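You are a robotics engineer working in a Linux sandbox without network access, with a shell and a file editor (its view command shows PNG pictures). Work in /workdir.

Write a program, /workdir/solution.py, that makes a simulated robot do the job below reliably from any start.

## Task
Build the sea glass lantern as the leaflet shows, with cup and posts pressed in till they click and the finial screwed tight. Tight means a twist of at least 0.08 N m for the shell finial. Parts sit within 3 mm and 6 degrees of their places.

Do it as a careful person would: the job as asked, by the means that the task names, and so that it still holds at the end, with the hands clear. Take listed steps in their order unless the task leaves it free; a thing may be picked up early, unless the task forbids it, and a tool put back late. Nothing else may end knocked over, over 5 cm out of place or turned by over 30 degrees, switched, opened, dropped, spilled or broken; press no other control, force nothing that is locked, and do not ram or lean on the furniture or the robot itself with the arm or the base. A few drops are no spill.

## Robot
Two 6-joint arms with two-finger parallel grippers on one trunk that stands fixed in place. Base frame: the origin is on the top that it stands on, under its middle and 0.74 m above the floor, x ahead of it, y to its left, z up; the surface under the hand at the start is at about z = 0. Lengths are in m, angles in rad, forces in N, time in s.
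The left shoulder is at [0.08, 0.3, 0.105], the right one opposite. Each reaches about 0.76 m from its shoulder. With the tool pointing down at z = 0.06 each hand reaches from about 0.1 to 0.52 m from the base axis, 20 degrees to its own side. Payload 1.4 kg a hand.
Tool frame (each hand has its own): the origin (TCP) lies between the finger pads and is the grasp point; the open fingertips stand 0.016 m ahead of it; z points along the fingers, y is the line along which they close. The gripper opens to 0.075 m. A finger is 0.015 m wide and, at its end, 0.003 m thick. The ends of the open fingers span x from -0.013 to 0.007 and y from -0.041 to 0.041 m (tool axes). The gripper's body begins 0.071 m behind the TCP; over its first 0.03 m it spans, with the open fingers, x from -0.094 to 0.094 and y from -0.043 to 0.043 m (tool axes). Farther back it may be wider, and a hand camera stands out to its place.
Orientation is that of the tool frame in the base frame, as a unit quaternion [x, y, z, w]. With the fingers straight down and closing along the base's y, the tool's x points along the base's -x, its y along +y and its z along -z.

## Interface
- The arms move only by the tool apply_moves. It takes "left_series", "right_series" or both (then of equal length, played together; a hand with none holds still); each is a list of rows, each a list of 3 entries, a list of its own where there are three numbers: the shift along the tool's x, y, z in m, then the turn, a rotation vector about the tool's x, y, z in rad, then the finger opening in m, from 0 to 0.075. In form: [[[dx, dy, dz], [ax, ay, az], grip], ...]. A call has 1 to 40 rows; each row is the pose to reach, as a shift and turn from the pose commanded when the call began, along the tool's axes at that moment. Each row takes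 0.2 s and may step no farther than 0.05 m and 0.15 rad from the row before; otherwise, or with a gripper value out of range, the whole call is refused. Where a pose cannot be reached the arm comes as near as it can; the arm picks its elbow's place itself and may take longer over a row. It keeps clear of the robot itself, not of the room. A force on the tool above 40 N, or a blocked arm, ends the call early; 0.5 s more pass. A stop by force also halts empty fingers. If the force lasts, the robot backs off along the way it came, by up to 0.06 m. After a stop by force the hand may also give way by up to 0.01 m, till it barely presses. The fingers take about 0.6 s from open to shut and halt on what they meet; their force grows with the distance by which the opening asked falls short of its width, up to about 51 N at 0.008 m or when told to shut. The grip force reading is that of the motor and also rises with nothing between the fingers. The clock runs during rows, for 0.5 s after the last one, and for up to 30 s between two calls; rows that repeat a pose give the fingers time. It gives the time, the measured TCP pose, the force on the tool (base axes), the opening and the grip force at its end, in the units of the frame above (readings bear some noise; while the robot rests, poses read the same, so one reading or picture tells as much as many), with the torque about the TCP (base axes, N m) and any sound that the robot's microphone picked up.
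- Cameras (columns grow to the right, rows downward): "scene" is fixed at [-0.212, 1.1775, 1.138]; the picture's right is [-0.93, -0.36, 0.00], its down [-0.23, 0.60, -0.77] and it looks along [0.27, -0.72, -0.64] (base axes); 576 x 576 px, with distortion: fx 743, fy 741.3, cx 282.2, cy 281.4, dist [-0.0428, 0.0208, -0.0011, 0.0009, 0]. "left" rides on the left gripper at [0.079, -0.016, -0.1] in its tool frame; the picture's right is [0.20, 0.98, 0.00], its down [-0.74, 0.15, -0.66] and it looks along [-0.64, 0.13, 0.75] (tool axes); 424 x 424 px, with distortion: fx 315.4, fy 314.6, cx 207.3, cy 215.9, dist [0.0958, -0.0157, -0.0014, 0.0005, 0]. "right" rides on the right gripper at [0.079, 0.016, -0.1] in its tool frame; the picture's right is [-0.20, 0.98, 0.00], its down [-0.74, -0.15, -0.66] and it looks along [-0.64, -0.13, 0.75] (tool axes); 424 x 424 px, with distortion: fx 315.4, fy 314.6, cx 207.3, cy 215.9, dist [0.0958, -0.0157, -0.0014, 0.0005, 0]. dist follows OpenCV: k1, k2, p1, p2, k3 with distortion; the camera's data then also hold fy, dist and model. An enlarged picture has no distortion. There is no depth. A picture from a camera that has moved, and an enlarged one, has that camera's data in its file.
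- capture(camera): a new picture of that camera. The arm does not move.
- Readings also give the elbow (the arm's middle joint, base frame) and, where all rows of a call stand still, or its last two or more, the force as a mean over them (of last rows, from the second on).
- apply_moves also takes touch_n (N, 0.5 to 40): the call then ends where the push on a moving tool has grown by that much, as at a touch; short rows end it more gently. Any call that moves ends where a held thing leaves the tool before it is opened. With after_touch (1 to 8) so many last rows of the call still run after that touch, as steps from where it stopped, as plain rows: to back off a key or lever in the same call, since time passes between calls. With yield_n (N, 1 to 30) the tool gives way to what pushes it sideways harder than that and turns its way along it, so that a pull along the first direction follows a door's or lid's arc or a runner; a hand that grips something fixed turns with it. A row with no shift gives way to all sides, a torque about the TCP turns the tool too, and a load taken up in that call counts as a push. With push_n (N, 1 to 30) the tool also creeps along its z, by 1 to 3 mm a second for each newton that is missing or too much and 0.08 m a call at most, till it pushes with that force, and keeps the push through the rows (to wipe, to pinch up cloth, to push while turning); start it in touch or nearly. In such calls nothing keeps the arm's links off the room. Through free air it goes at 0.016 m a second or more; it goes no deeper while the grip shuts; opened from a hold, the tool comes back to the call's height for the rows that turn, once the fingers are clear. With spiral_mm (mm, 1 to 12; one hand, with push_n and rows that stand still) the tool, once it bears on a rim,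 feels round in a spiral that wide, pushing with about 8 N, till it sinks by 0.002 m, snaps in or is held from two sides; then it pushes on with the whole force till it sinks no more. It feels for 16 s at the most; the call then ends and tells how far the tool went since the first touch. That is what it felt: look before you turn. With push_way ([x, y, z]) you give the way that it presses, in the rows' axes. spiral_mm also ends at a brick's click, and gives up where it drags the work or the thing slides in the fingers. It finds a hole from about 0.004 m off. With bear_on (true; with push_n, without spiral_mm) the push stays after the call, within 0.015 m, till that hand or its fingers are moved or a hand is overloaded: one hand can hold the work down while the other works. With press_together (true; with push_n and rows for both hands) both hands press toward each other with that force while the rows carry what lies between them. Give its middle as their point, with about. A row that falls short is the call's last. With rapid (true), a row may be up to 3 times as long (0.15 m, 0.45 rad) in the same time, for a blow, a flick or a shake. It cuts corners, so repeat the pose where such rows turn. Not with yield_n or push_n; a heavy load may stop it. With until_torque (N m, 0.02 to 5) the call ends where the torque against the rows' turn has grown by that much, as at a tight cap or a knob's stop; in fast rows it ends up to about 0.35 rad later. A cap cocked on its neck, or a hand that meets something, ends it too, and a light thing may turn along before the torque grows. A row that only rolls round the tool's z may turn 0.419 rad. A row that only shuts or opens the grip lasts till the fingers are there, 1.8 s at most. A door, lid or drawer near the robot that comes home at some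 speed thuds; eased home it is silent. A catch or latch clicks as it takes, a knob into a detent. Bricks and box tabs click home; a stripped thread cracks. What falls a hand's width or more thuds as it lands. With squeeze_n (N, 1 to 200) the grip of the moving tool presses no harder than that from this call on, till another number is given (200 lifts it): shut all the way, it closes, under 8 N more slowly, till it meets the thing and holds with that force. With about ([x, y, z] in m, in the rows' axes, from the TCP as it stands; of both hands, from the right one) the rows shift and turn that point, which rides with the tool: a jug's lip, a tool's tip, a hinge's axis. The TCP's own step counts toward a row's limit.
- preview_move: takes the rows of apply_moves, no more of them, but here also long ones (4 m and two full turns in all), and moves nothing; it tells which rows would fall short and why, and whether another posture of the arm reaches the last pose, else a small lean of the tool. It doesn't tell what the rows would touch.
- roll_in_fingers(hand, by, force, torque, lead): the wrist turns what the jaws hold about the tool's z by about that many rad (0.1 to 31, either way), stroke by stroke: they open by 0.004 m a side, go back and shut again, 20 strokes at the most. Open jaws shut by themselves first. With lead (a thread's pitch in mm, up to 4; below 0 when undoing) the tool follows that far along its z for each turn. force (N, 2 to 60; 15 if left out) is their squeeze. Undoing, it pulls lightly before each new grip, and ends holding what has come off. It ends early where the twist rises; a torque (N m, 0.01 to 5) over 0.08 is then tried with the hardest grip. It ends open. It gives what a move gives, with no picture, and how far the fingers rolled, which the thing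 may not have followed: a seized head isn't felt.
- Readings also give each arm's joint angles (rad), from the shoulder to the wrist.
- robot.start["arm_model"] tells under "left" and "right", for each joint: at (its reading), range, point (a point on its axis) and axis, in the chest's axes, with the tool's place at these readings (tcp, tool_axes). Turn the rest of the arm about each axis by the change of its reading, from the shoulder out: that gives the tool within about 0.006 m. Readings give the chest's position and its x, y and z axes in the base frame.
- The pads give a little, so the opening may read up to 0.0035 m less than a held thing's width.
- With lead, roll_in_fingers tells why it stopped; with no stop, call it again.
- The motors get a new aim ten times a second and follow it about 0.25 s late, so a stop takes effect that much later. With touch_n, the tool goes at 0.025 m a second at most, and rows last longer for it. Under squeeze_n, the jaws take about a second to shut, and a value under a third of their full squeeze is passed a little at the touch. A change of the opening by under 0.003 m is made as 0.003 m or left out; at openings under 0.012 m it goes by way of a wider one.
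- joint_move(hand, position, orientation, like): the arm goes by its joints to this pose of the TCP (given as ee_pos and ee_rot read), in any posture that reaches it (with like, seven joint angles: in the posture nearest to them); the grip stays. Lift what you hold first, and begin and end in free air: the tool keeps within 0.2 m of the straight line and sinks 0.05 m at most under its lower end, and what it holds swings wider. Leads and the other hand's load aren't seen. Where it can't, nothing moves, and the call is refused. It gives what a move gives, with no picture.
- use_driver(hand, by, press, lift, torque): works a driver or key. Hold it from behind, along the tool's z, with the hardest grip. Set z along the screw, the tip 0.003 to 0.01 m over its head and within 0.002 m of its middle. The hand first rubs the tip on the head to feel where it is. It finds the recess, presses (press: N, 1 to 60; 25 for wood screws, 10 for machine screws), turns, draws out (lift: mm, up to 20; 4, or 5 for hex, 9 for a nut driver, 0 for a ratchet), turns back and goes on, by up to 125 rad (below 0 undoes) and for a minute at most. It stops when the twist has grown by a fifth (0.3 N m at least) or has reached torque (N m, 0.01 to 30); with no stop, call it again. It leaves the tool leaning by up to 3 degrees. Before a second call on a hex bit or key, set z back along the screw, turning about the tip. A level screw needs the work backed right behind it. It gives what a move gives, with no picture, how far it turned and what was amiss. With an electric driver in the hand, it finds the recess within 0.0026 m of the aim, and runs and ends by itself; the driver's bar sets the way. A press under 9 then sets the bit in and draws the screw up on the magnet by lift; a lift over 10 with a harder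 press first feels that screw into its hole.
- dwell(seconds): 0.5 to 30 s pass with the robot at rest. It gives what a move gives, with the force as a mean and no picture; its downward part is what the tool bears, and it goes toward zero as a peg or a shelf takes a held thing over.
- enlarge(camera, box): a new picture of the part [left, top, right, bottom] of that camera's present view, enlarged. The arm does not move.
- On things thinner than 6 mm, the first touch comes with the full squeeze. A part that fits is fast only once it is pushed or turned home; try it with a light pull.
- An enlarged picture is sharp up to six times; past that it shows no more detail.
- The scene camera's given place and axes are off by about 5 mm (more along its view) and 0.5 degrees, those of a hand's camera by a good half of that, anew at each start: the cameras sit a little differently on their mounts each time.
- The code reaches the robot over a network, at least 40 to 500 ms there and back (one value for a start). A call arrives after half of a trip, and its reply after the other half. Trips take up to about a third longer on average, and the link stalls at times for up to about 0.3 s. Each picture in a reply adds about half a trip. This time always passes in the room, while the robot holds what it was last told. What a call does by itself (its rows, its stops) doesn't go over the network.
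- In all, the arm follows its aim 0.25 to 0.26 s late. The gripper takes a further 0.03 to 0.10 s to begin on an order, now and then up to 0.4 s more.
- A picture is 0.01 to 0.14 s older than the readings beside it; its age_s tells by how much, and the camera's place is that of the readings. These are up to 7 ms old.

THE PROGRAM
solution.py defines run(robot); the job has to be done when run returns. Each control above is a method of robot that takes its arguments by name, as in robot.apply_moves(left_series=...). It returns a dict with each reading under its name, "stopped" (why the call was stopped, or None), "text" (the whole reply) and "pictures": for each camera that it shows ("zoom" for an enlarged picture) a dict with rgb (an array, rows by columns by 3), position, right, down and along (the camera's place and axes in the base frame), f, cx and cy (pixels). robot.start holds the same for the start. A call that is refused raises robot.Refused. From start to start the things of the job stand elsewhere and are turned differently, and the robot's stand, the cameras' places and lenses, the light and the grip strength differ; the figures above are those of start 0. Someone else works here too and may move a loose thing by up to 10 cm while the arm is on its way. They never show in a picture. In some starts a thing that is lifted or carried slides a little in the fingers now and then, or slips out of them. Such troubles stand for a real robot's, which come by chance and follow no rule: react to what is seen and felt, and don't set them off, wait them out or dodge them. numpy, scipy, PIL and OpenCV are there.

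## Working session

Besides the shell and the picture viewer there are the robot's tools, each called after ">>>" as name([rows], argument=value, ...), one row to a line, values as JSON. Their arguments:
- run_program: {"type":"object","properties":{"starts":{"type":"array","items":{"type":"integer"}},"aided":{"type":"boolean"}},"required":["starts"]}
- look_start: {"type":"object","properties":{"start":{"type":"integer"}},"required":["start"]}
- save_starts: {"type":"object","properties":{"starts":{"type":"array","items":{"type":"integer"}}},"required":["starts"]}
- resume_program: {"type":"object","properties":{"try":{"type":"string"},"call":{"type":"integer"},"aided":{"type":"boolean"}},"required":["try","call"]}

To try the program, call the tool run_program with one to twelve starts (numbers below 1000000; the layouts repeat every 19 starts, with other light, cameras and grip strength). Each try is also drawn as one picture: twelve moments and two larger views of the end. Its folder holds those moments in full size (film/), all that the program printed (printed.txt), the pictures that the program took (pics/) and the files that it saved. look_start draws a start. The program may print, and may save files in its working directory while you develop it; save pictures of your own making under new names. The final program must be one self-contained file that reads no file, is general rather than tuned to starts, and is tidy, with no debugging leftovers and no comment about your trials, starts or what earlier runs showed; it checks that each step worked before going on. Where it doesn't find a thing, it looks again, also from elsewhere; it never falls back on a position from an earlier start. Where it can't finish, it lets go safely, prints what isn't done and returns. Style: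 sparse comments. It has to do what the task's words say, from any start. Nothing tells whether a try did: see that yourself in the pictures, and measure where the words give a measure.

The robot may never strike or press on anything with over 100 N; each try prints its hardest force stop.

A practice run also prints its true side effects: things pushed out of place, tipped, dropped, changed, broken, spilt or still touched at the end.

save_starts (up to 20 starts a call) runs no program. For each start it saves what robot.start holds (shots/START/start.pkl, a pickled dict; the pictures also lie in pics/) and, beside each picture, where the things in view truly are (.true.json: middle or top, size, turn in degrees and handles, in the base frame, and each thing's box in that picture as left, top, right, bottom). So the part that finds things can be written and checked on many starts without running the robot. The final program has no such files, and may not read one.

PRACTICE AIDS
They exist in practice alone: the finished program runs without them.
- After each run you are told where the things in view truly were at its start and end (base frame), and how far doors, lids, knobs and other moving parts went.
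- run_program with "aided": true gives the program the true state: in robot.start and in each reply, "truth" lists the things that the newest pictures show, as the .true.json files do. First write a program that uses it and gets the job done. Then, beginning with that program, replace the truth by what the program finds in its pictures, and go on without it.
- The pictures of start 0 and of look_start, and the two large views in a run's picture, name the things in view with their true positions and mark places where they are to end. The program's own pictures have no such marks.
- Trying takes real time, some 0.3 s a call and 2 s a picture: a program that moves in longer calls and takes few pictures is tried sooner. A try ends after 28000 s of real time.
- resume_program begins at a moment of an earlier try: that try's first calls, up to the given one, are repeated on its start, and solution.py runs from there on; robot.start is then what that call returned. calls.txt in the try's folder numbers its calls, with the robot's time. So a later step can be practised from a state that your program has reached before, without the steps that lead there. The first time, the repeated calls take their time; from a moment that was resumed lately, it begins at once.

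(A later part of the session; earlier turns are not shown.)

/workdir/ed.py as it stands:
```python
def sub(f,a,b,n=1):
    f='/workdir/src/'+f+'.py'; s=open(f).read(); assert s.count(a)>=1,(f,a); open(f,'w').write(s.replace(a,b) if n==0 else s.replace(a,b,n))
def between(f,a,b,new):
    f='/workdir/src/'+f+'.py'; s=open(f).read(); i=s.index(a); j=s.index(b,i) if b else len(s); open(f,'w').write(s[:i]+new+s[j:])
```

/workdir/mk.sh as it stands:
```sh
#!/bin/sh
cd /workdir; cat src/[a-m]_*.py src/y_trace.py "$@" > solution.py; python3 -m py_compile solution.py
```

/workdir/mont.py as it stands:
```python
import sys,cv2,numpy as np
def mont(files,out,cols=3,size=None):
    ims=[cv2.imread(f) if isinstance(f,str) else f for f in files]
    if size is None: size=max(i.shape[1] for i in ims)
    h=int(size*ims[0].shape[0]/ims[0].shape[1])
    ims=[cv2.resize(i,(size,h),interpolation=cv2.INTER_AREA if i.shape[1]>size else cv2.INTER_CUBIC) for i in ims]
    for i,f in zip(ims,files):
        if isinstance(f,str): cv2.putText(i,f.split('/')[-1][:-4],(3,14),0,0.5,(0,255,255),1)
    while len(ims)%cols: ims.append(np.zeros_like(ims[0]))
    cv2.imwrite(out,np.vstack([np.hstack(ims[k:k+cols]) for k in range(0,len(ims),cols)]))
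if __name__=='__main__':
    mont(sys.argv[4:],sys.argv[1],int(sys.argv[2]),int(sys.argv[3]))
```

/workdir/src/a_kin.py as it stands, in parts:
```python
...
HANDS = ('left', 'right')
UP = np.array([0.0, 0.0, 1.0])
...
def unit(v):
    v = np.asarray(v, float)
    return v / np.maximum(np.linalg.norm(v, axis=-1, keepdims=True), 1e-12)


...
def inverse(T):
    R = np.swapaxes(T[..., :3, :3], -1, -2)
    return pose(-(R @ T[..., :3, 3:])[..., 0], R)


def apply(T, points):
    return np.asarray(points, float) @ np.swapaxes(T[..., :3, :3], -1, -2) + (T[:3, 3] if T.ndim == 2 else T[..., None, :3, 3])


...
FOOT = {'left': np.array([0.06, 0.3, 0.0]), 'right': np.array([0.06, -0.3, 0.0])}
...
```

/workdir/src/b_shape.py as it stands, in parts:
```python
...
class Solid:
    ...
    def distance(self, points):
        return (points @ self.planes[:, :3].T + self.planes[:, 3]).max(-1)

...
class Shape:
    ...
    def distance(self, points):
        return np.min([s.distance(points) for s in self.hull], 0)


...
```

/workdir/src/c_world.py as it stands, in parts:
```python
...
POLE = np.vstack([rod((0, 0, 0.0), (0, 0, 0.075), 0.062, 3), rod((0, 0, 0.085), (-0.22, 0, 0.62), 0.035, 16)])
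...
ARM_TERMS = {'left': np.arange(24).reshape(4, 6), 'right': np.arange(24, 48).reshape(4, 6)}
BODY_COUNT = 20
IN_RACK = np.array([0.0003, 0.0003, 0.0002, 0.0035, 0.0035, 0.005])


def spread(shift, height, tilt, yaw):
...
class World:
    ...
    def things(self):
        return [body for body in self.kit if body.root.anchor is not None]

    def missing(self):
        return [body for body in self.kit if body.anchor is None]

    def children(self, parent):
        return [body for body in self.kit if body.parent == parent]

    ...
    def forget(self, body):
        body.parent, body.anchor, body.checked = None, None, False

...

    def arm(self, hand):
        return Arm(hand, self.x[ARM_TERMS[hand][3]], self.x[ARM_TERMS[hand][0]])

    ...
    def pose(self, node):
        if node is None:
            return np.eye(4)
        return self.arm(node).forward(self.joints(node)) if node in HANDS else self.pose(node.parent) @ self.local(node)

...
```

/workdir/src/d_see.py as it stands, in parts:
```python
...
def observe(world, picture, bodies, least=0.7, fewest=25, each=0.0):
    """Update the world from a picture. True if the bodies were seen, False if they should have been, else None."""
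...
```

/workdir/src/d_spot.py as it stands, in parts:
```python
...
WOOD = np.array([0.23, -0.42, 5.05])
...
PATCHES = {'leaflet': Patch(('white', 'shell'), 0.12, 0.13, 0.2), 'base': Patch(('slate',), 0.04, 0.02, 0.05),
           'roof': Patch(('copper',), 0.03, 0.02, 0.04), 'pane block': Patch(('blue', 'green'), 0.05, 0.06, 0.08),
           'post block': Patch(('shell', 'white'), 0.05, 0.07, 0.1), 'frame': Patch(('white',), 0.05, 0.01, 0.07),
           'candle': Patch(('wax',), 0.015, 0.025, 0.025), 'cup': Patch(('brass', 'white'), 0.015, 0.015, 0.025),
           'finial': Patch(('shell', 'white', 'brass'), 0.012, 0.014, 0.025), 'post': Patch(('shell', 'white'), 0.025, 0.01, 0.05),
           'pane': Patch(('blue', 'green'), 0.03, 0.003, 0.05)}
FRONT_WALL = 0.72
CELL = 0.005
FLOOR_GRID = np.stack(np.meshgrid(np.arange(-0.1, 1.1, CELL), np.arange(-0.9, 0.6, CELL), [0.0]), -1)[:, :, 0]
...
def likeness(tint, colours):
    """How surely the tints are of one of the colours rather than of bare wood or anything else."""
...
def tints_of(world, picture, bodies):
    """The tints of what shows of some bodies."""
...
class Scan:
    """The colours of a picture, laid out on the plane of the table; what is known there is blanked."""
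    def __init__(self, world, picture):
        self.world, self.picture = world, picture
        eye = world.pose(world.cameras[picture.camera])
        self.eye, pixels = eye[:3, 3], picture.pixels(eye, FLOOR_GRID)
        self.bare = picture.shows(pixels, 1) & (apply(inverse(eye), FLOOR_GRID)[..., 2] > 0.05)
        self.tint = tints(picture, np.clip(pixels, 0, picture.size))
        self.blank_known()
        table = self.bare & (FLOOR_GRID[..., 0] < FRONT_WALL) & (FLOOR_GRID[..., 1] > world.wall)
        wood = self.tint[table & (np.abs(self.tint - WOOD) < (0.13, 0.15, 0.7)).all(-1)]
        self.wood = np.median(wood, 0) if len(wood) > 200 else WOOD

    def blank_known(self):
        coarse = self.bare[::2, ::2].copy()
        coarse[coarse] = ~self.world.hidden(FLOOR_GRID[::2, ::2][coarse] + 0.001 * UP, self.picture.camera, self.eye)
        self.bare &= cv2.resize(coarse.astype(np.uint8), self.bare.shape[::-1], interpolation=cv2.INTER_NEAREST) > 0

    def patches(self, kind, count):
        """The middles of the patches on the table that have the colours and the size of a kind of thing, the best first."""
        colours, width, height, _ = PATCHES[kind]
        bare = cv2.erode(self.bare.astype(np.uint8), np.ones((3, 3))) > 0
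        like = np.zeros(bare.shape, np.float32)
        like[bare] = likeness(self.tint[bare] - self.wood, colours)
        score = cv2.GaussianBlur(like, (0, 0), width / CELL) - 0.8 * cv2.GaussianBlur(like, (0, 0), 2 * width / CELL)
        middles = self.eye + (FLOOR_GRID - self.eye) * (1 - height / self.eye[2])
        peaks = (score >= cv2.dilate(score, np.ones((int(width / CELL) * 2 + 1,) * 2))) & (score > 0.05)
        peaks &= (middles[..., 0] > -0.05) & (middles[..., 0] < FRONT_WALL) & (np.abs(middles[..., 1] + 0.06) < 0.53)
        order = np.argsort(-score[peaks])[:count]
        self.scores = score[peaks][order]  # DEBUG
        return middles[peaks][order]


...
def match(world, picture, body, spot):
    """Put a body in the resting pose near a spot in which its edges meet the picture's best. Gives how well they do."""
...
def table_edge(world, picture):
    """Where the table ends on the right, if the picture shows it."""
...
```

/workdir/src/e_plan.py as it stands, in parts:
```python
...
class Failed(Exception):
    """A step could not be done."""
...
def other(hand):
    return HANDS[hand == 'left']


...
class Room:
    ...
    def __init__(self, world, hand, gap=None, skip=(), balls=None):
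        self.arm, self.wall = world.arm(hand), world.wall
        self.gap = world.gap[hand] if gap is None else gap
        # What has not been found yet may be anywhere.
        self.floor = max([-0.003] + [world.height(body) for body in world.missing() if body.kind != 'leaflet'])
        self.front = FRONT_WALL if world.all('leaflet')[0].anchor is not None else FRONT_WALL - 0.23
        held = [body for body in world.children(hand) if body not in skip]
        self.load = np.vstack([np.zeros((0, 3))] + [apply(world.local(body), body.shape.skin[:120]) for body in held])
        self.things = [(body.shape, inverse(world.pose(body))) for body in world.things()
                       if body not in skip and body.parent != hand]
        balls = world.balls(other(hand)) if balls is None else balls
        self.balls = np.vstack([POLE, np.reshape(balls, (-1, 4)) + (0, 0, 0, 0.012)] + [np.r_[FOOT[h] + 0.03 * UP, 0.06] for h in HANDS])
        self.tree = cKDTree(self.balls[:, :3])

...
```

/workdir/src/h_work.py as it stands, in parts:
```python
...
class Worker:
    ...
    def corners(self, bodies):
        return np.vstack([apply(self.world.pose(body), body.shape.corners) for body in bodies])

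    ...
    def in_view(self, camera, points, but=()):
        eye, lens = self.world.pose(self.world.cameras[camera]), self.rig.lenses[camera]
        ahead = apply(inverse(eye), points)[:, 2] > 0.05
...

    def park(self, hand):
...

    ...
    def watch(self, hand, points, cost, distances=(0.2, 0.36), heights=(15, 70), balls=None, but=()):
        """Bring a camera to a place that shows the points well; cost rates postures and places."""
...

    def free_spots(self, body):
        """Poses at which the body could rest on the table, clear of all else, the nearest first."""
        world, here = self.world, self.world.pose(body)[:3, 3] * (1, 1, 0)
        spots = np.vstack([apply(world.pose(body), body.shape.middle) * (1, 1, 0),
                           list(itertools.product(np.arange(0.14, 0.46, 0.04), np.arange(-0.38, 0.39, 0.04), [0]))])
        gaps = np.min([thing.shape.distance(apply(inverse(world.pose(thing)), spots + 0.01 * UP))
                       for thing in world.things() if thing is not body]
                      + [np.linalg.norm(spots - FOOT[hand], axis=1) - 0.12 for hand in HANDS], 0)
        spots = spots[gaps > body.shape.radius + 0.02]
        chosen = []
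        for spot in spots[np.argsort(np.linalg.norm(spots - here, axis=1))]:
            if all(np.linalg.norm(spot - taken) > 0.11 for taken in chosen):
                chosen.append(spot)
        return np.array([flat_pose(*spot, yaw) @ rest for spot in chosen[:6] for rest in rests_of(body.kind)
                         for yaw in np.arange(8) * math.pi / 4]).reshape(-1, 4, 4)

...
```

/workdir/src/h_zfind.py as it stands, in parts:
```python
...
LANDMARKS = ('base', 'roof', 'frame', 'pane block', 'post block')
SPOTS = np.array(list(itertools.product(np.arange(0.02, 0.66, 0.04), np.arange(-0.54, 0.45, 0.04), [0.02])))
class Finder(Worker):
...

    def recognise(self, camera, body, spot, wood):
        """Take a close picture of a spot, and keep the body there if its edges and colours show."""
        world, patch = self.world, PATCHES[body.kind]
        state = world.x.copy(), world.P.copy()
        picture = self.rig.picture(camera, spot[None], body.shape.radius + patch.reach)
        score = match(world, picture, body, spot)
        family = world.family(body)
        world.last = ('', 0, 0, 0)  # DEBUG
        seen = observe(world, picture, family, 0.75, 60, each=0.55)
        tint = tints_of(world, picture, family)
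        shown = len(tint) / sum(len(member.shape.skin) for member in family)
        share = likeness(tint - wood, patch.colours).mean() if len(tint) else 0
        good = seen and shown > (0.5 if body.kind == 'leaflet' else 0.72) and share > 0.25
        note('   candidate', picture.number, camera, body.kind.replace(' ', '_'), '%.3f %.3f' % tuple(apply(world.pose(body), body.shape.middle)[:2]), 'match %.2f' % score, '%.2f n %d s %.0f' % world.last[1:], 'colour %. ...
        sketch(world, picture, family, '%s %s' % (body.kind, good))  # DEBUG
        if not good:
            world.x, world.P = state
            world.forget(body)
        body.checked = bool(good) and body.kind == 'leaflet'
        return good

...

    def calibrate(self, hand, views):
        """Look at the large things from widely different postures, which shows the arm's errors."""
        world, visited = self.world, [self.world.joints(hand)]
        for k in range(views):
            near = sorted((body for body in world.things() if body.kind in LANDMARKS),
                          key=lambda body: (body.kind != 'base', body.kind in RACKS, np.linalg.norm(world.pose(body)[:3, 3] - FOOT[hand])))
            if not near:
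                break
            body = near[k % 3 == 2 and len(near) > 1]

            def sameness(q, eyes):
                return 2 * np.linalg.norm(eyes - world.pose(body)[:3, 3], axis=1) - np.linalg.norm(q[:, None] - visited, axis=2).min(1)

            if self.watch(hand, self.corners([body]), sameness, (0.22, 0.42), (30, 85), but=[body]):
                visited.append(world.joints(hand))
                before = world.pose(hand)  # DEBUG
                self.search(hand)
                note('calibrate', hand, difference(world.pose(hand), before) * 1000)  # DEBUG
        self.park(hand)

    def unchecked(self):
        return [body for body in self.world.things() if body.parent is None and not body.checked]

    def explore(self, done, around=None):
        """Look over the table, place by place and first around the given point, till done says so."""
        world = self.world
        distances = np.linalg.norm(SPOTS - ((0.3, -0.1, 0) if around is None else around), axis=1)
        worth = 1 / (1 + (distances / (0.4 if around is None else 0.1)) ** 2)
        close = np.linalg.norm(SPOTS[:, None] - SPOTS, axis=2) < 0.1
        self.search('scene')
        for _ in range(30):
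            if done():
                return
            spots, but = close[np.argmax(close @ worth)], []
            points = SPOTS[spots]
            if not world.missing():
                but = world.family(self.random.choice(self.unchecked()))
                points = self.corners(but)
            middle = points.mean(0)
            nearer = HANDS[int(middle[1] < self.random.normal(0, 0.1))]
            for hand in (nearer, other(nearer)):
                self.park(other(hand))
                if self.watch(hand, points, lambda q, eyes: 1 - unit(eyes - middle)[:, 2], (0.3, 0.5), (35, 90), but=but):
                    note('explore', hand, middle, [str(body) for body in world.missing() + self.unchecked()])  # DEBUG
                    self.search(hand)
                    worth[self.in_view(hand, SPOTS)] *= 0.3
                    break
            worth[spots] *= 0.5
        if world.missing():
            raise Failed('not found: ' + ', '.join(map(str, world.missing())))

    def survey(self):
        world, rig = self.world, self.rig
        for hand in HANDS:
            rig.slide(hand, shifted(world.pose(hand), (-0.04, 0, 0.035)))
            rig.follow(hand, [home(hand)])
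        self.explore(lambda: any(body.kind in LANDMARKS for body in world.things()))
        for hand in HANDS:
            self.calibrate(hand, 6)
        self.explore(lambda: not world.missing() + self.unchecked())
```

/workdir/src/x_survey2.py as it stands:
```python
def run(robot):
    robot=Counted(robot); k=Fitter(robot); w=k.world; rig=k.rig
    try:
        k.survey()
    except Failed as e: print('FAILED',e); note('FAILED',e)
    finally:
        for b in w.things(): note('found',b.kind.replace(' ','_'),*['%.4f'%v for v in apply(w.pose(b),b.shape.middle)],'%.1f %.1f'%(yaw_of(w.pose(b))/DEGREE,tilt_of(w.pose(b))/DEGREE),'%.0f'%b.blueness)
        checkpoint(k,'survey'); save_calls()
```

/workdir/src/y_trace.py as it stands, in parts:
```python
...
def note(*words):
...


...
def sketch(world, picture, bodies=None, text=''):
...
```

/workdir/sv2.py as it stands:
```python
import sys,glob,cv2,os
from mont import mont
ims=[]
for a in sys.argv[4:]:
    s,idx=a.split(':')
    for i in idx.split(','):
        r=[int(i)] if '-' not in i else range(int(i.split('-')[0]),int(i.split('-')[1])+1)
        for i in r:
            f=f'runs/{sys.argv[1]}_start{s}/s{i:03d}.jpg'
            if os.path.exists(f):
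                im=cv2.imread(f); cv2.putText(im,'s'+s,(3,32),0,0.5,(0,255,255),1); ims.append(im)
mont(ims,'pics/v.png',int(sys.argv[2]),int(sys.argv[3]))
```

```bash
cd /workdir && grep -E "explore|post_block|edge" runs/020_start28/log.txt | sed -n 20,75p | cut -c1-120 | awk '{$1=$1};1'; python3 sv2.py 020 5 380 28:$(grep -E " edge " runs/020_start28/log.txt | awk '{print $3}' | sed -n 15,29p | paste -sd,)
```

```text
73 edge 39 scene -0.5780000000000001
75 explore right [ 0.3 -0.1 0.02] ['post block', 'frame', 'cup', 'finial']
77 candidate 44 right post_block 0.334 -0.101 match 0.33 0.57 n 269 s 24 colour 0.16 shown 0.92 False
77 edge 42 right None
82 explore left [ 0.22 -0.26 0.02] ['post block', 'frame', 'finial']
84 candidate 46 left post_block 0.084 -0.165 match 0.30 0.33 n 471 s 24 colour 0.22 shown 0.98 False
84 edge 45 left None
85 explore left [0.22 0.1 0.02] ['post block', 'frame', 'finial']
87 candidate 48 left post_block 0.328 0.108 match 0.42 0.33 n 404 s 19 colour 0.01 shown 0.91 False
87 edge 47 left None
88 explore left [ 0.54 -0.1 0.02] ['post block', 'finial']
90 candidate 50 left post_block 0.496 -0.001 match 0.37 0.35 n 409 s 10 colour 0.29 shown 0.91 False
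90 edge 49 left None
92 explore left [ 0.1 -0.02 0.02] ['post block', 'finial']
93 edge 51 left None
98 explore left [ 0.14 -0.42 0.02] ['post block', 'finial']
99 candidate 53 left post_block 0.074 -0.337 match 0.30 0.57 n 47 s 12 colour 0.02 shown 0.38 False
99 edge 52 left -0.5810000000000002
105 explore right [ 0.38 -0.46 0.02] ['post block', 'finial']
107 candidate 56 right post_block 0.405 -0.320 match 0.41 0.36 n 369 s 24 colour 0.12 shown 0.74 False
107 edge 54 right None
112 explore left [0.5 0.3 0.02] ['post block']
113 candidate 58 left post_block 0.610 0.434 match 0.23 0.17 n 330 s 3 colour 0.91 shown 0.54 False
115 candidate 59 left post_block 0.399 0.317 match 0.35 0.35 n 202 s 23 colour 0.01 shown 0.68 False
115 edge 57 left None
120 explore right [0.22 0.34 0.02] ['post block']
121 candidate 61 right post_block 0.518 0.509 match 0.21 0.20 n 498 s 13 colour 0.55 shown 0.88 False
122 candidate 62 right post_block 0.304 0.416 match 0.28 0.18 n 517 s 20 colour 0.22 shown 0.98 False
122 edge 60 right None
124 explore right [0.57 0.06 0.02] ['post block']
125 candidate 64 right post_block 0.551 -0.018 match 0.34 0.00 n 0 s 18 colour 0.88 shown 0.39 False
126 edge 63 right None
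127 explore right [ 0.3 -0.22 0.02] ['post block']
129 candidate 66 right post_block 0.163 -0.282 match 0.34 0.46 n 99 s 5 colour 0.41 shown 0.26 False
130 candidate 67 right post_block 0.314 -0.281 match 0.30 0.30 n 407 s 12 colour 0.11 shown 0.84 False
130 edge 65 right None
131 explore right [ 0.57 -0.18 0.02] ['post block']
133 candidate 69 right post_block 0.473 -0.163 match 0.44 0.38 n 457 s 34 colour 0.30 shown 0.78 False
133 edge 68 right None
137 explore right [0.07 0.22 0.02] ['post block']
139 candidate 71 right post_block 0.250 0.421 match 0.24 0.41 n 601 s 26 colour 0.16 shown 0.87 False
140 candidate 72 right post_block 0.062 0.135 match 0.32 0.33 n 378 s 45 colour 0.12 shown 0.99 False
140 edge 70 right None
142 explore right [0.57 0.02 0.02] ['post block']
143 candidate 74 right post_block 0.488 -0.095 match 0.38 0.37 n 268 s 32 colour 0.04 shown 0.78 False
143 edge 73 right None
145 explore right [ 0.3 -0.3 0.02] ['post block']
147 candidate 76 right post_block 0.295 -0.268 match 0.33 0.25 n 514 s 18 colour 0.34 shown 0.92 False
147 edge 75 right None
152 explore left [ 0.07 -0.42 0.02] ['post block']
154 candidate 78 left post_block -0.115 -0.182 match 0.33 0.64 n 234 s 8 colour 0.21 shown 0.83 False
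154 edge 77 left -0.5840000000000001
159 explore right [ 0.57 -0.18 0.02] ['post block']
160 candidate 80 right post_block 0.475 -0.147 match 0.41 0.36 n 404 s 12 colour 0.07 shown 0.99 False
161 edge 79 right None
166 explore right [0.07 0.34 0.02] ['post block']
```

View /workdir/pics/v.png

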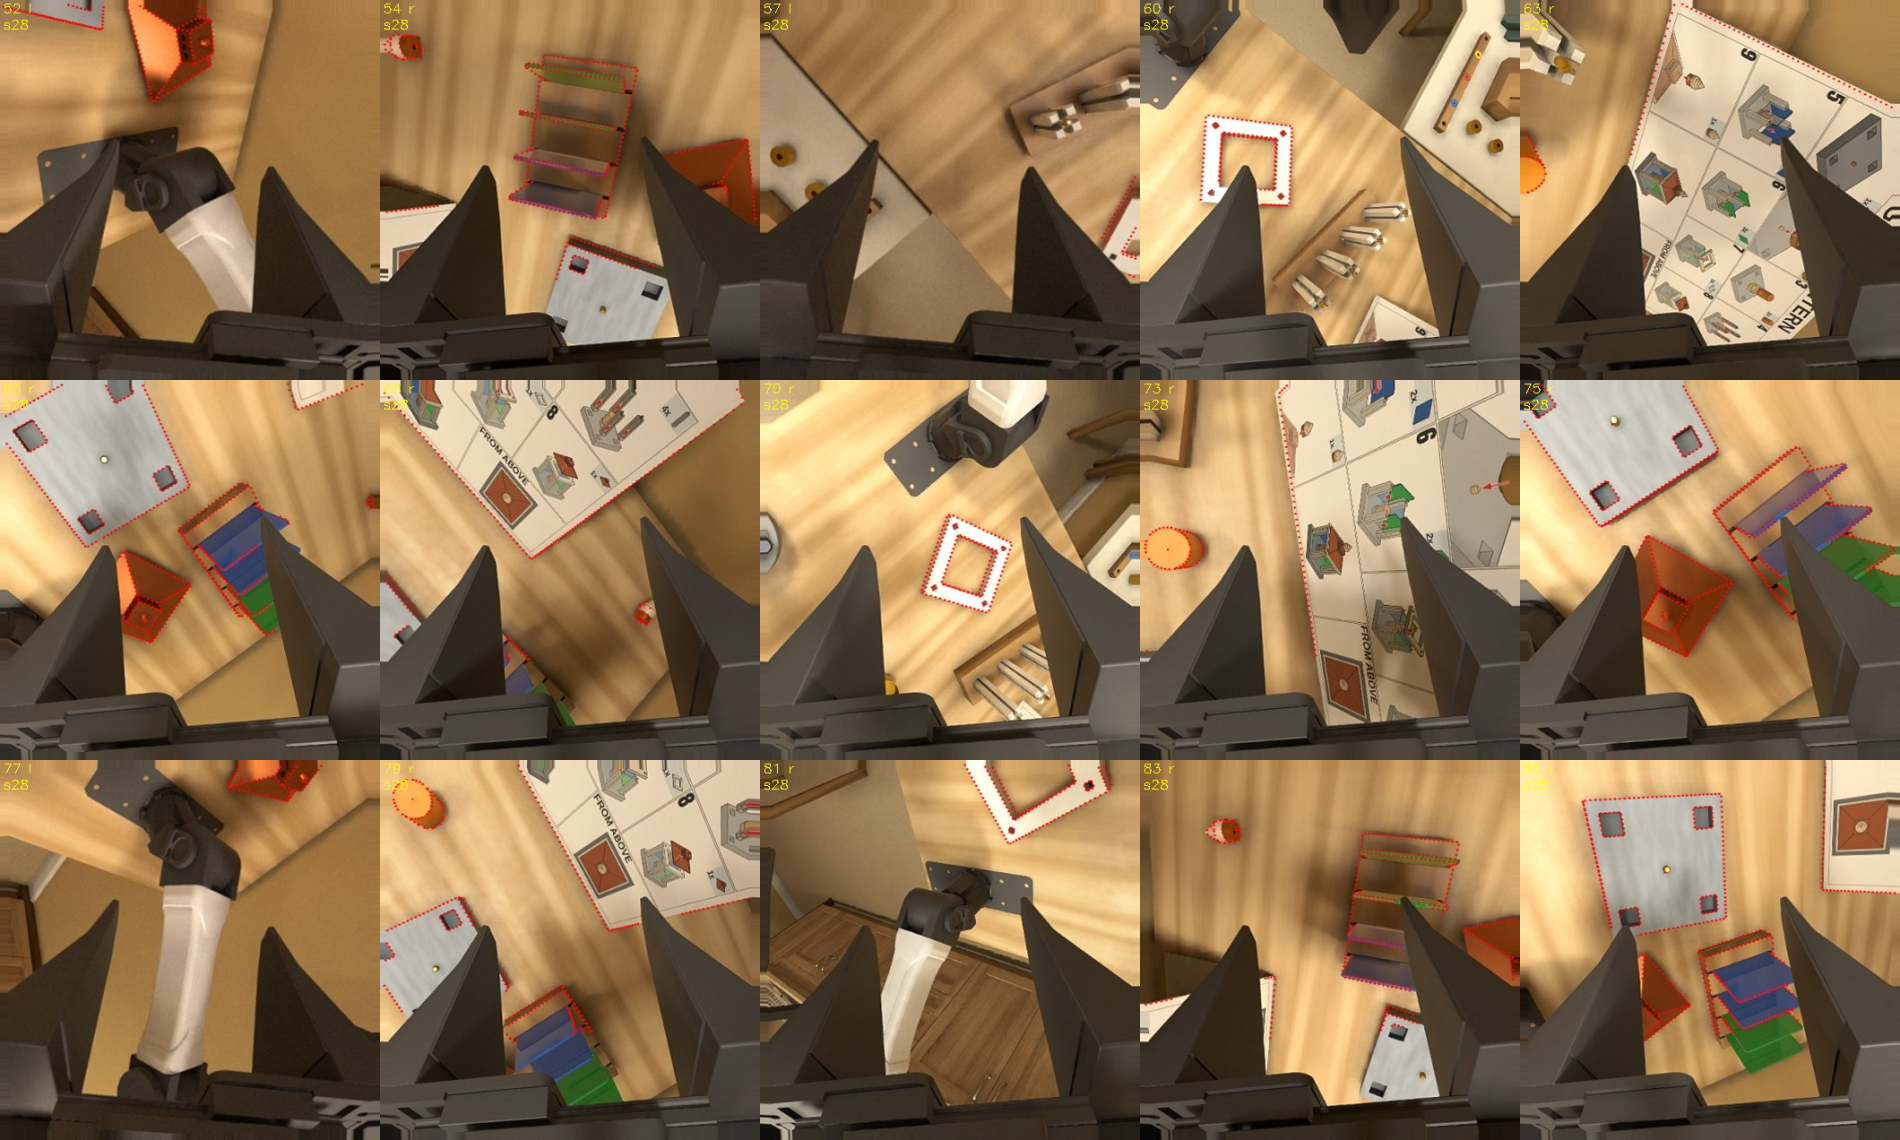

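```bash
cd /workdir && python3 - <<'E'
from ed import *
sub('d_spot',"""        bare = cv2.erode(self.bare.astype(np.uint8), np.ones((3, 3))) > 0
""","""        middles = self.eye + (FLOOR_GRID - self.eye) * (1 - height / self.eye[2])
        bare = (cv2.erode(self.bare.astype(np.uint8), np.ones((3, 3))) > 0) & self.world.on_table(middles)
""")
sub('d_spot',"""        middles = self.eye + (FLOOR_GRID - self.eye) * (1 - height / self.eye[2])
        peaks =""","""        peaks =""")
sub('d_spot',"""        peaks &= (middles[..., 0] > -0.05) & (middles[..., 0] < FRONT_WALL) & (np.abs(middles[..., 1] + 0.06) < 0.53)
""","")
sub('d_spot',"""        table = self.bare & (FLOOR_GRID[..., 0] < FRONT_WALL) & (FLOOR_GRID[..., 1] > world.wall)
        wood = self.tint[table & (""","""        wood = self.tint[self.bare & world.on_table(FLOOR_GRID) & (""")
sub('d_spot',"FRONT_WALL = 0.72\n","")
sub('c_world',"BODY_COUNT = 20\n","BODY_COUNT = 20\nFRONT_WALL = 0.72\nTABLE_SIZE = (0.78, 0.98)\n")
sub('c_world',"""    def arm(self, hand):""","""    def on_table(self, points):
        x, y = FRONT_WALL - points[..., 0], points[..., 1] - self.wall
        return (x > 0) & (x < TABLE_SIZE[0]) & (y > -0.1) & (y < TABLE_SIZE[1])

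    def arm(self, hand):""")
sub('c_world',"""    def children(self, parent):""","""    def unchecked(self):
        return [body for body in self.things() if body.parent is None and not body.checked]

    def children(self, parent):""")
sub('e_plan',"for body in world.missing() if body.kind != 'leaflet'])","for body in world.missing() + world.unchecked() if body.kind != 'leaflet'])")
between('h_zfind',"    def recognise(","    def calibrate(",'''    def shown(self, camera, family):
        return self.in_view(camera, np.vstack([apply(self.world.pose(body), body.shape.skin) for body in family]), family).mean()

    def recognise(self, camera, body, spot, wood):
        """Take a close picture of a spot, and keep the body there if its edges and colours show."""
        world, patch = self.world, PATCHES[body.kind]
        state = world.x.copy(), world.P.copy()
        picture = self.rig.picture(camera, spot[None], body.shape.radius + patch.reach)
        score = match(world, picture, body, spot)
        family = world.family(body)
        world.last = ('', 0, 0, 0)  # DEBUG
        seen = observe(world, picture, family, 0.8, 70, each=0.55)
        tint = tints_of(world, picture, family)
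        shown = len(tint) / sum(len(member.shape.skin) for member in family)
        share = likeness(tint - wood, patch.colours).mean() if len(tint) else 0
        good = seen and shown > (0.5 if body.kind == 'leaflet' else 0.35) and share > 0.25
        note('   candidate', picture.number, camera, body.kind.replace(' ', '_'), '%.3f %.3f' % tuple(apply(world.pose(body), body.shape.middle)[:2]), 'match %.2f' % score, '%.2f n %d s %.0f' % world.last[1:], 'colour %.2f shown %.2f' % (share, shown), good)  # DEBUG
        sketch(world, picture, family, '%s %s' % (body.kind, good))  # DEBUG
        if not good:
            world.x, world.P = state
            world.forget(body)
        body.checked = bool(good) and body.kind == 'leaflet'
        return good

    def check(self, picture, body):
        """Fit a thing on the table to a picture, or to a closer one. Forget it if it is not there."""
        world, camera, family = self.world, picture.camera, self.world.family(body)
        seen = observe(world, picture, family, 0.8, 110, each=0.55) if body.kind in LANDMARKS else None
        if seen is not None:  # DEBUG
            note('   see', picture.number, picture.camera, '%s %.2f n%d s%.0f' % world.last, 'OK' if seen else 'NO')  # DEBUG
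        clear = self.shown(camera, family) > 0.72
        if clear and (seen is False or (seen is None and camera != 'scene' and not body.checked)):
            picture = self.rig.picture(camera, self.corners(family), 0.03)
            seen = observe(world, picture, family, 0.72, 40, each=0.5)
            note('   closer', picture.number, picture.camera, '%s %.2f n%d s%.0f' % world.last, 'OK' if seen else 'NO')  # DEBUG
            sketch(world, picture, family, str(seen))  # DEBUG
            if seen is False:
                note('   forget', body)  # DEBUG
                world.forget(body)
        if seen:
            body.checked |= clear and camera != 'scene'
            for pane in world.children(body):
                pane.blueness += (tints_of(world, picture, [pane])[:, 1] - WOOD[1] - 0.15).sum()

    def search(self, camera):
        """Take a picture, check the known things in it and look for all that is missing."""
        world, picture = self.world, self.rig.picture(camera)
        for body in world.things():
            if body.parent is None:
                self.check(picture, body)
        edge = table_edge(world, picture)
        note('   edge', picture.number, camera, edge)  # DEBUG
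        world.wall = edge or world.wall
        scan = Scan(world, picture) if world.missing() else None
        for body in world.missing():
            if any(self.recognise(camera, body, spot, scan.wood) for spot in scan.patches(body.kind, 2)):
                scan.blank_known()
        sketch(world, picture)  # DEBUG

''')
between('h_zfind',"    def unchecked(","    def survey(",'''    def explore(self, done, around=None):
        """Look at doubtful things, and over the table from the given point outward, till done says so."""
        world = self.world
        distances = np.linalg.norm(SPOTS - ((0.3, -0.1, 0) if around is None else around), axis=1)
        worth = 1 / (1 + (distances / (0.4 if around is None else 0.1)) ** 2)
        close = np.linalg.norm(SPOTS[:, None] - SPOTS, axis=2) < 0.1
        self.search('scene')
        for count in range(30):
            if done():
                return
            if world.unchecked() and (count % 3 < 2 or not world.missing()):
                family = world.family(self.random.choice(world.unchecked()))
                points = self.corners(family)
            else:
                spots = close[np.argmax(close @ (worth * self.vacant(SPOTS, 0.02)))]
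                family, points = (), SPOTS[spots]
                worth[spots] *= 0.4
            middle = points.mean(0)
            nearer = HANDS[int(middle[1] < self.random.normal(0, 0.1))]
            for hand in (nearer, other(nearer)):
                self.park(other(hand))
                if self.watch(hand, points, lambda q, eyes: 0.5 - 0.5 * unit(eyes - middle)[:, 2], (0.3, 0.5), (35, 90), but=family):
                    note('explore', hand, middle, [str(body) for body in world.missing()], [str(body) for body in world.unchecked()])  # DEBUG
                    self.search(hand)
                    worth[self.in_view(hand, SPOTS)] *= 0.6
                    break
        if world.missing():
            raise Failed('not found: ' + ', '.join(map(str, world.missing())))
        for body in world.unchecked():
            body.checked = True

''')
sub('h_zfind',"not world.missing() + self.unchecked()","not world.missing() + world.unchecked()")
sub('h_work',"""        gaps = np.min([thing.shape.distance(apply(inverse(world.pose(thing)), spots + 0.01 * UP))
                       for thing in world.things() if thing is not body]
                      + [np.linalg.norm(spots - FOOT[hand], axis=1) - 0.12 for hand in HANDS], 0)
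        spots = spots[gaps > body.shape.radius + 0.02]
""","""        spots = spots[self.vacant(spots + 0.01 * UP, body.shape.radius + 0.02, body, foot=0.12)]
""")
sub('h_work',"""    def free_spots(self, body):""","""    def vacant(self, spots, room, but=None, foot=0.05):
        world = self.world
        gaps = [thing.shape.distance(apply(inverse(world.pose(thing)), spots)) for thing in world.things() if thing is not but]
        gaps += [np.linalg.norm(spots - place, axis=1) - foot for place in (*FOOT.values(), POLE[0, :3])]
        return (np.min(gaps, 0) > room) & world.on_table(spots) & (spots[:, 1] > world.wall)

    def free_spots(self, body):""")
E
./mk.sh src/x_survey2.py
```

```text
(no output)
```

>>> run_program(starts=[28,31,32,33,34,35,36,21])

```text
start 28: the program ran to its end; ended at 88 s after 48 calls; force stops 0; side effects: none; picture: runs/021_start28/film.png
truly, at the start (base frame, m): lantern base middle [0.284, -0.199, 0.017], turned 84.0 degrees; sea glass pane middle [0.36, -0.345, 0.057], turned 0.0 degrees; sea glass pane middle [0.36, -0.425, 0.057], turned 0.0 degrees; sea glass pane middle [0.36, -0.385, 0.057], turned 0.0 degrees; sea glass pane middle [0.361, -0.465, 0.057], turned 0.0 degrees; top frame middle [0.228, 0.206, 0.006], turned 30.0 degrees; lantern roof middle [0.206, -0.368, 0.03], turned 113.0 degrees; corner post middle [0.424, 0.238, 0.07], turned -106.0 degrees; corner post middle [0.41, 0.19, 0.07], turned -106.0 degrees; corner post middle [0.396, 0.142, 0.07], turned -106.0 degrees; corner post middle [0.382, 0.094, 0.07], turned -106.0 degrees; shell finial middle [0.603, -0.475, 0.014], turned -172.0 degrees; post block middle [0.403, 0.166, 0.014], turned -106.0 degrees; pane block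 middle [0.36, -0.405, 0.013], turned -90.0 degrees; thumb nut middle [0.545, 0.51, 0.008], turned 90.0 degrees; wick bar middle [0.48, 0.58, 0.007], turned -90.0 degrees
truly, at the end (base frame, m): lantern base middle [0.284, -0.199, 0.017], turned 84.0 degrees; sea glass pane middle [0.36, -0.345, 0.057], turned 0.0 degrees; sea glass pane middle [0.36, -0.425, 0.057], turned 0.0 degrees; sea glass pane middle [0.36, -0.385, 0.057], turned 0.0 degrees; sea glass pane middle [0.361, -0.465, 0.057], turned 0.0 degrees; votive candle middle [0.386, -0.028, 0.025], turned 43.0 degrees; top frame middle [0.228, 0.206, 0.006], turned 30.0 degrees; lantern roof middle [0.206, -0.368, 0.03], turned 113.0 degrees; corner post middle [0.424, 0.238, 0.07], turned -106.0 degrees; corner post middle [0.41, 0.19, 0.07], turned -106.0 degrees; corner post middle [0.396, 0.142, 0.07], turned -106.0 degrees; corner post middle [0.382, 0.094, 0.07], turned -106.0 degrees; candle cup middle [0.27, -0.016, 0.012], turned 174.0 degrees; shell finial middle [0.603, -0.475, 0.014], turned -172.0 degrees; post block middle [0.403, 0.166, 0.014], turned -106.0 degrees; pane block middle [0.36, -0.405, 0.013], turned -90.0 degrees

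start 31: the program ran to its end; ended at 104 s after 47 calls; force stops 0; side effects: none; picture: runs/021_start31/film.png
truly, at the start (base frame, m): lantern base middle [0.381, -0.127, 0.017], turned 169.0 degrees; sea glass pane middle [0.448, -0.296, 0.057], turned -17.0 degrees; sea glass pane middle [0.425, -0.373, 0.057], turned -17.0 degrees; sea glass pane middle [0.436, -0.335, 0.057], turned -17.0 degrees; sea glass pane middle [0.414, -0.411, 0.057], turned -17.0 degrees; votive candle middle [0.546, 0.243, 0.025], turned -154.0 degrees; top frame middle [0.261, 0.264, 0.006], turned -137.0 degrees; lantern roof middle [0.192, -0.197, 0.03], turned 81.0 degrees; corner post middle [0.404, 0.284, 0.07], turned -92.0 degrees; corner post middle [0.403, 0.234, 0.07], turned -92.0 degrees; corner post middle [0.401, 0.184, 0.07], turned -92.0 degrees; candle cup middle [0.203, -0.01, 0.012], turned -116.0 degrees; shell finial middle [0.296, -0.374, 0.014], turned 127.0 degrees; pane block middle [0.431, -0.354, 0.013], turned -107.0 degrees; post block middle [0.402, 0.209, 0.014], turned -92.0 degrees; thumb nut middle [0.545, 0.51, 0.008], turned 90.0 degrees
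truly, at the end (base frame, m): lantern base middle [0.381, -0.127, 0.017], turned 169.0 degrees; sea glass pane middle [0.448, -0.296, 0.057], turned -17.0 degrees; sea glass pane middle [0.425, -0.373, 0.057], turned -17.0 degrees; sea glass pane middle [0.436, -0.335, 0.057], turned -17.0 degrees; sea glass pane middle [0.414, -0.411, 0.057], turned -17.0 degrees; votive candle middle [0.546, 0.243, 0.025], turned -154.0 degrees; top frame middle [0.261, 0.264, 0.006], turned -137.0 degrees; lantern roof middle [0.192, -0.197, 0.03], turned 81.0 degrees; corner post middle [0.404, 0.284, 0.07], turned -92.0 degrees; corner post middle [0.403, 0.234, 0.07], turned -92.0 degrees; corner post middle [0.401, 0.184, 0.07], turned -92.0 degrees; corner post middle [0.399, 0.134, 0.07], turned -92.0 degrees; candle cup middle [0.203, -0.01, 0.012], turned -116.0 degrees; shell finial middle [0.296, -0.374, 0.014], turned 127.0 degrees; post block middle [0.402, 0.209, 0.014], turned -92.0 degrees; pane block middle [0.431, -0.354, 0.013], turned -107.0 degrees

start 32: the program ran to its end; ended at 103 s after 47 calls; force stops 0; side effects: none; picture: runs/021_start32/film.png
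truly, at the start (base frame, m): lantern base middle [0.371, 0.022, 0.017], turned -55.0 degrees; sea glass pane middle [0.319, -0.143, 0.057], turned 6.0 degrees; sea glass pane middle [0.327, -0.223, 0.057], turned 6.0 degrees; sea glass pane middle [0.323, -0.183, 0.057], turned 6.0 degrees; sea glass pane middle [0.331, -0.262, 0.057], turned 6.0 degrees; votive candle middle [0.115, 0.092, 0.025], turned 175.0 degrees; top frame middle [0.209, 0.384, 0.006], turned 63.0 degrees; lantern roof middle [0.111, -0.102, 0.03], turned -6.0 degrees; corner post middle [0.416, 0.372, 0.07], turned -75.0 degrees; corner post middle [0.429, 0.323, 0.07], turned -75.0 degrees; corner post middle [0.442, 0.275, 0.07], turned -75.0 degrees; corner post middle [0.455, 0.227, 0.07], turned -75.0 degrees; candle cup middle [0.222, 0.234, 0.012], turned -8.0 degrees; shell finial middle [0.57, -0.289, 0.014], turned 170.0 degrees; post block middle [0.436, 0.299, 0.014], turned -75.0 degrees; pane block middle [0.325, -0.203, 0.013], turned -84.0 degrees
truly, at the end (base frame, m): lantern base middle [0.371, 0.022, 0.017], turned -55.0 degrees; sea glass pane middle [0.319, -0.143, 0.057], turned 6.0 degrees; sea glass pane middle [0.327, -0.223, 0.057], turned 6.0 degrees; sea glass pane middle [0.323, -0.183, 0.057], turned 6.0 degrees; sea glass pane middle [0.331, -0.262, 0.057], turned 6.0 degrees; votive candle middle [0.115, 0.092, 0.025], turned 175.0 degrees; top frame middle [0.209, 0.384, 0.006], turned 63.0 degrees; lantern roof middle [0.111, -0.102, 0.03], turned -6.0 degrees; corner post middle [0.416, 0.372, 0.07], turned -75.0 degrees; corner post middle [0.429, 0.323, 0.07], turned -75.0 degrees; corner post middle [0.442, 0.275, 0.07], turned -75.0 degrees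; corner post middle [0.455, 0.227, 0.07], turned -75.0 degrees; candle cup middle [0.222, 0.234, 0.012], turned -8.0 degrees; shell finial middle [0.57, -0.289, 0.014], turned 170.0 degrees; pane block middle [0.325, -0.203, 0.013], turned -84.0 degrees; post block middle [0.436, 0.299, 0.014], turned -75.0 degrees

start 33: the program ran to its end; ended at 142 s after 75 calls; force stops 0; side effects: none; picture: runs/021_start33/film.png
truly, at the start (base frame, m): lantern base middle [0.347, -0.046, 0.017], turned 172.0 degrees; sea glass pane middle [0.414, -0.268, 0.057], turned 4.0 degrees; sea glass pane middle [0.42, -0.348, 0.057], turned 4.0 degrees; sea glass pane middle [0.417, -0.308, 0.057], turned 4.0 degrees; sea glass pane middle [0.423, -0.388, 0.057], turned 4.0 degrees; votive candle middle [0.158, -0.087, 0.025], turned 90.0 degrees; top frame middle [0.258, 0.209, 0.006], turned 37.0 degrees; lantern roof middle [0.268, -0.262, 0.03], turned 148.0 degrees; corner post middle [0.452, 0.269, 0.07], turned -101.0 degrees; corner post middle [0.443, 0.22, 0.07], turned -101.0 degrees; corner post middle [0.433, 0.171, 0.07], turned -101.0 degrees; candle cup middle [0.203, 0.355, 0.012], turned -117.0 degrees; shell finial middle [0.549, -0.371, 0.014], turned -45.0 degrees; pane block middle [0.418, -0.328, 0.013], turned -86.0 degrees; post block middle [0.438, 0.195, 0.014], turned -101.0 degrees; thumb nut middle [0.545, 0.51, 0.008], turned 90.0 degrees
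truly, at the end (base frame, m): lantern base middle [0.347, -0.046, 0.017], turned 172.0 degrees; sea glass pane middle [0.414, -0.268, 0.057], turned 4.0 degrees; sea glass pane middle [0.42, -0.348, 0.057], turned 4.0 degrees; sea glass pane middle [0.417, -0.308, 0.057], turned 4.0 degrees; sea glass pane middle [0.423, -0.388, 0.057], turned 4.0 degrees; votive candle middle [0.158, -0.087, 0.025], turned 90.0 degrees; top frame middle [0.258, 0.209, 0.006], turned 37.0 degrees; lantern roof middle [0.268, -0.262, 0.03], turned 148.0 degrees; corner post middle [0.452, 0.269, 0.07], turned -101.0 degrees; corner post middle [0.443, 0.22, 0.07], turned -101.0 degrees; corner post middle [0.433, 0.171, 0.07], turned -101.0 degrees; corner post middle [0.424, 0.122, 0.07], turned -101.0 degrees; candle cup middle [0.203, 0.355, 0.012], turned -117.0 degrees; shell finial middle [0.549, -0.371, 0.014], turned -45.0 degrees; pane block middle [0.418, -0.328, 0.013], turned -86.0 degrees; post block middle [0.438, 0.195, 0.014], turned -101.0 degrees

start 34: the program ran to its end; ended at 100 s after 43 calls; force stops 0; side effects: none; picture: runs/021_start34/film.png
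truly, at the start (base frame, m): lantern base middle [0.323, -0.076, 0.017], turned 84.0 degrees; sea glass pane middle [0.449, -0.291, 0.057], turned -4.0 degrees; sea glass pane middle [0.444, -0.371, 0.057], turned -4.0 degrees; sea glass pane middle [0.447, -0.331, 0.057], turned -4.0 degrees; sea glass pane middle [0.442, -0.411, 0.057], turned -4.0 degrees; votive candle middle [0.32, 0.169, 0.025], turned -72.0 degrees; top frame middle [0.204, 0.224, 0.006], turned 99.0 degrees; lantern roof middle [0.203, -0.238, 0.03], turned 163.0 degrees; corner post middle [0.411, 0.28, 0.07], turned -91.0 degrees; corner post middle [0.41, 0.23, 0.07], turned -91.0 degrees; corner post middle [0.409, 0.18, 0.07], turned -91.0 degrees; corner post middle [0.409, 0.13, 0.07], turned -91.0 degrees; shell finial middle [0.264, -0.465, 0.014], turned 50.0 degrees; pane block middle [0.445, -0.351, 0.013], turned -94.0 degrees; post block middle [0.41, 0.205, 0.014], turned -91.0 degrees; thumb nut middle [0.545, 0.51, 0.008], turned 90.0 degrees
truly, at the end (base frame, m): lantern base middle [0.323, -0.076, 0.017], turned 84.0 degrees; sea glass pane middle [0.449, -0.291, 0.057], turned -4.0 degrees; sea glass pane middle [0.444, -0.371, 0.057], turned -4.0 degrees; sea glass pane middle [0.447, -0.331, 0.057], turned -4.0 degrees; sea glass pane middle [0.442, -0.411, 0.057], turned -4.0 degrees; votive candle middle [0.32, 0.169, 0.025], turned -72.0 degrees; top frame middle [0.204, 0.224, 0.006], turned 99.0 degrees; lantern roof middle [0.203, -0.238, 0.03], turned 163.0 degrees; corner post middle [0.411, 0.28, 0.07], turned -91.0 degrees; corner post middle [0.41, 0.23, 0.07], turned -91.0 degrees; corner post middle [0.409, 0.18, 0.07], turned -91.0 degrees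; corner post middle [0.409, 0.13, 0.07], turned -91.0 degrees; candle cup middle [0.529, 0.202, 0.012], turned 173.0 degrees; shell finial middle [0.264, -0.465, 0.014], turned 50.0 degrees; post block middle [0.41, 0.205, 0.014], turned -91.0 degrees; pane block middle [0.445, -0.351, 0.013], turned -94.0 degrees

start 35: the program ran to its end; ended at 121 s after 55 calls; force stops 0; side effects: none; picture: runs/021_start35/film.png
truly, at the start (base frame, m): lantern base middle [0.257, 0.028, 0.017], turned -75.0 degrees; sea glass pane middle [0.417, -0.204, 0.057], turned 5.0 degrees; sea glass pane middle [0.425, -0.284, 0.057], turned 5.0 degrees; sea glass pane middle [0.421, -0.244, 0.057], turned 5.0 degrees; sea glass pane middle [0.428, -0.324, 0.057], turned 5.0 degrees; votive candle middle [0.055, 0.102, 0.025], turned -48.0 degrees; top frame middle [0.213, 0.377, 0.006], turned -3.0 degrees; lantern roof middle [0.237, -0.212, 0.03], turned 68.0 degrees; corner post middle [0.429, 0.369, 0.07], turned -74.0 degrees; corner post middle [0.443, 0.321, 0.07], turned -74.0 degrees; corner post middle [0.456, 0.272, 0.07], turned -74.0 degrees; corner post middle [0.47, 0.224, 0.07], turned -74.0 degrees; candle cup middle [0.417, 0.076, 0.012], turned -69.0 degrees; shell finial middle [0.174, -0.363, 0.014], turned -157.0 degrees; pane block middle [0.423, -0.264, 0.013], turned -85.0 degrees; post block middle [0.449, 0.297, 0.014], turned -74.0 degrees
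truly, at the end (base frame, m): lantern base middle [0.257, 0.028, 0.017], turned -75.0 degrees; sea glass pane middle [0.417, -0.204, 0.057], turned 5.0 degrees; sea glass pane middle [0.425, -0.284, 0.057], turned 5.0 degrees; sea glass pane middle [0.421, -0.244, 0.057], turned 5.0 degrees; sea glass pane middle [0.428, -0.324, 0.057], turned 5.0 degrees; votive candle middle [0.055, 0.102, 0.025], turned -48.0 degrees; top frame middle [0.213, 0.377, 0.006], turned -3.0 degrees; lantern roof middle [0.237, -0.212, 0.03], turned 68.0 degrees; corner post middle [0.429, 0.369, 0.07], turned -74.0 degrees; corner post middle [0.443, 0.321, 0.07], turned -74.0 degrees; corner post middle [0.456, 0.272, 0.07], turned -74.0 degrees; candle cup middle [0.417, 0.076, 0.012], turned -69.0 degrees; shell finial middle [0.174, -0.363, 0.014], turned -157.0 degrees; pane block middle [0.423, -0.264, 0.013], turned -85.0 degrees; post block middle [0.449, 0.297, 0.014], turned -74.0 degrees; lantern leaflet middle [0.619, 0.01, 0.133], turned -90.0 degrees

start 36: the program ran to its end; ended at 145 s after 100 calls; force stops 0; side effects: none; picture: runs/021_start36/film.png
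truly, at the start (base frame, m): lantern base middle [0.336, -0.113, 0.017], turned 9.0 degrees; sea glass pane middle [0.426, -0.268, 0.057], turned 8.0 degrees; sea glass pane middle [0.437, -0.348, 0.057], turned 8.0 degrees; sea glass pane middle [0.431, -0.308, 0.057], turned 8.0 degrees; sea glass pane middle [0.443, -0.387, 0.057], turned 8.0 degrees; votive candle middle [0.241, 0.043, 0.025], turned 156.0 degrees; top frame middle [0.258, 0.275, 0.006], turned 54.0 degrees; lantern roof middle [0.298, -0.363, 0.03], turned 178.0 degrees; corner post middle [0.404, 0.181, 0.07], turned -92.0 degrees; corner post middle [0.4, 0.081, 0.07], turned -92.0 degrees; corner post middle [0.397, 0.031, 0.07], turned -92.0 degrees; candle cup middle [0.155, -0.119, 0.012], turned -84.0 degrees; shell finial middle [0.158, -0.385, 0.014], turned -86.0 degrees; post block middle [0.401, 0.106, 0.014], turned -92.0 degrees; thumb nut middle [0.545, 0.51, 0.008], turned 90.0 degrees; pane block middle [0.434, -0.328, 0.013], turned -82.0 degrees
truly, at the end (base frame, m): lantern base middle [0.336, -0.113, 0.017], turned 9.0 degrees; sea glass pane middle [0.426, -0.268, 0.057], turned 8.0 degrees; sea glass pane middle [0.437, -0.348, 0.057], turned 8.0 degrees; sea glass pane middle [0.431, -0.308, 0.057], turned 8.0 degrees; sea glass pane middle [0.443, -0.387, 0.057], turned 8.0 degrees; top frame middle [0.258, 0.275, 0.006], turned 54.0 degrees; lantern roof middle [0.298, -0.363, 0.03], turned 178.0 degrees; corner post middle [0.404, 0.181, 0.07], turned -92.0 degrees; corner post middle [0.402, 0.131, 0.07], turned -92.0 degrees; corner post middle [0.4, 0.081, 0.07], turned -92.0 degrees; corner post middle [0.397, 0.031, 0.07], turned -92.0 degrees; candle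 cup middle [0.155, -0.119, 0.012], turned -84.0 degrees; shell finial middle [0.158, -0.385, 0.014], turned -86.0 degrees; pane block middle [0.434, -0.328, 0.013], turned -82.0 degrees; post block middle [0.401, 0.106, 0.014], turned -92.0 degrees

start 21: the program ran to its end; ended at 116 s after 58 calls; force stops 0; side effects: none; picture: runs/021_start21/film.png
truly, at the start (base frame, m): lantern base middle [0.203, -0.104, 0.017], turned 6.0 degrees; sea glass pane middle [0.421, -0.287, 0.057], turned 13.0 degrees; sea glass pane middle [0.439, -0.365, 0.057], turned 13.0 degrees; sea glass pane middle [0.43, -0.326, 0.057], turned 13.0 degrees; sea glass pane middle [0.448, -0.404, 0.057], turned 13.0 degrees; votive candle middle [0.24, 0.032, 0.025], turned -134.0 degrees; top frame middle [0.201, 0.213, 0.006], turned 83.0 degrees; lantern roof middle [0.183, -0.277, 0.03], turned -173.0 degrees; corner post middle [0.377, 0.188, 0.07], turned -100.0 degrees; corner post middle [0.369, 0.139, 0.07], turned -100.0 degrees; corner post middle [0.36, 0.09, 0.07], turned -100.0 degrees; corner post middle [0.352, 0.04, 0.07], turned -100.0 degrees; candle cup middle [0.408, -0.159, 0.012], turned 162.0 degrees; shell finial middle [0.317, -0.3, 0.014], turned -106.0 degrees; pane block middle [0.435, -0.345, 0.013], turned -77.0 degrees; post block middle [0.364, 0.114, 0.014], turned -100.0 degrees
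truly, at the end (base frame, m): lantern base middle [0.203, -0.104, 0.017], turned 6.0 degrees; sea glass pane middle [0.421, -0.287, 0.057], turned 13.0 degrees; sea glass pane middle [0.439, -0.365, 0.057], turned 13.0 degrees; sea glass pane middle [0.43, -0.326, 0.057], turned 13.0 degrees; sea glass pane middle [0.448, -0.404, 0.057], turned 13.0 degrees; votive candle middle [0.24, 0.032, 0.025], turned -134.0 degrees; top frame middle [0.201, 0.213, 0.006], turned 83.0 degrees; lantern roof middle [0.183, -0.277, 0.03], turned -173.0 degrees; corner post middle [0.377, 0.188, 0.07], turned -100.0 degrees; corner post middle [0.369, 0.139, 0.07], turned -100.0 degrees; corner post middle [0.36, 0.09, 0.07], turned -100.0 degrees; corner post middle [0.352, 0.04, 0.07], turned -100.0 degrees; candle cup middle [0.408, -0.159, 0.012], turned 162.0 degrees; shell finial middle [0.317, -0.3, 0.014], turned -106.0 degrees; post block middle [0.364, 0.114, 0.014], turned -100.0 degrees; pane block middle [0.435, -0.345, 0.013], turned -77.0 degrees
```

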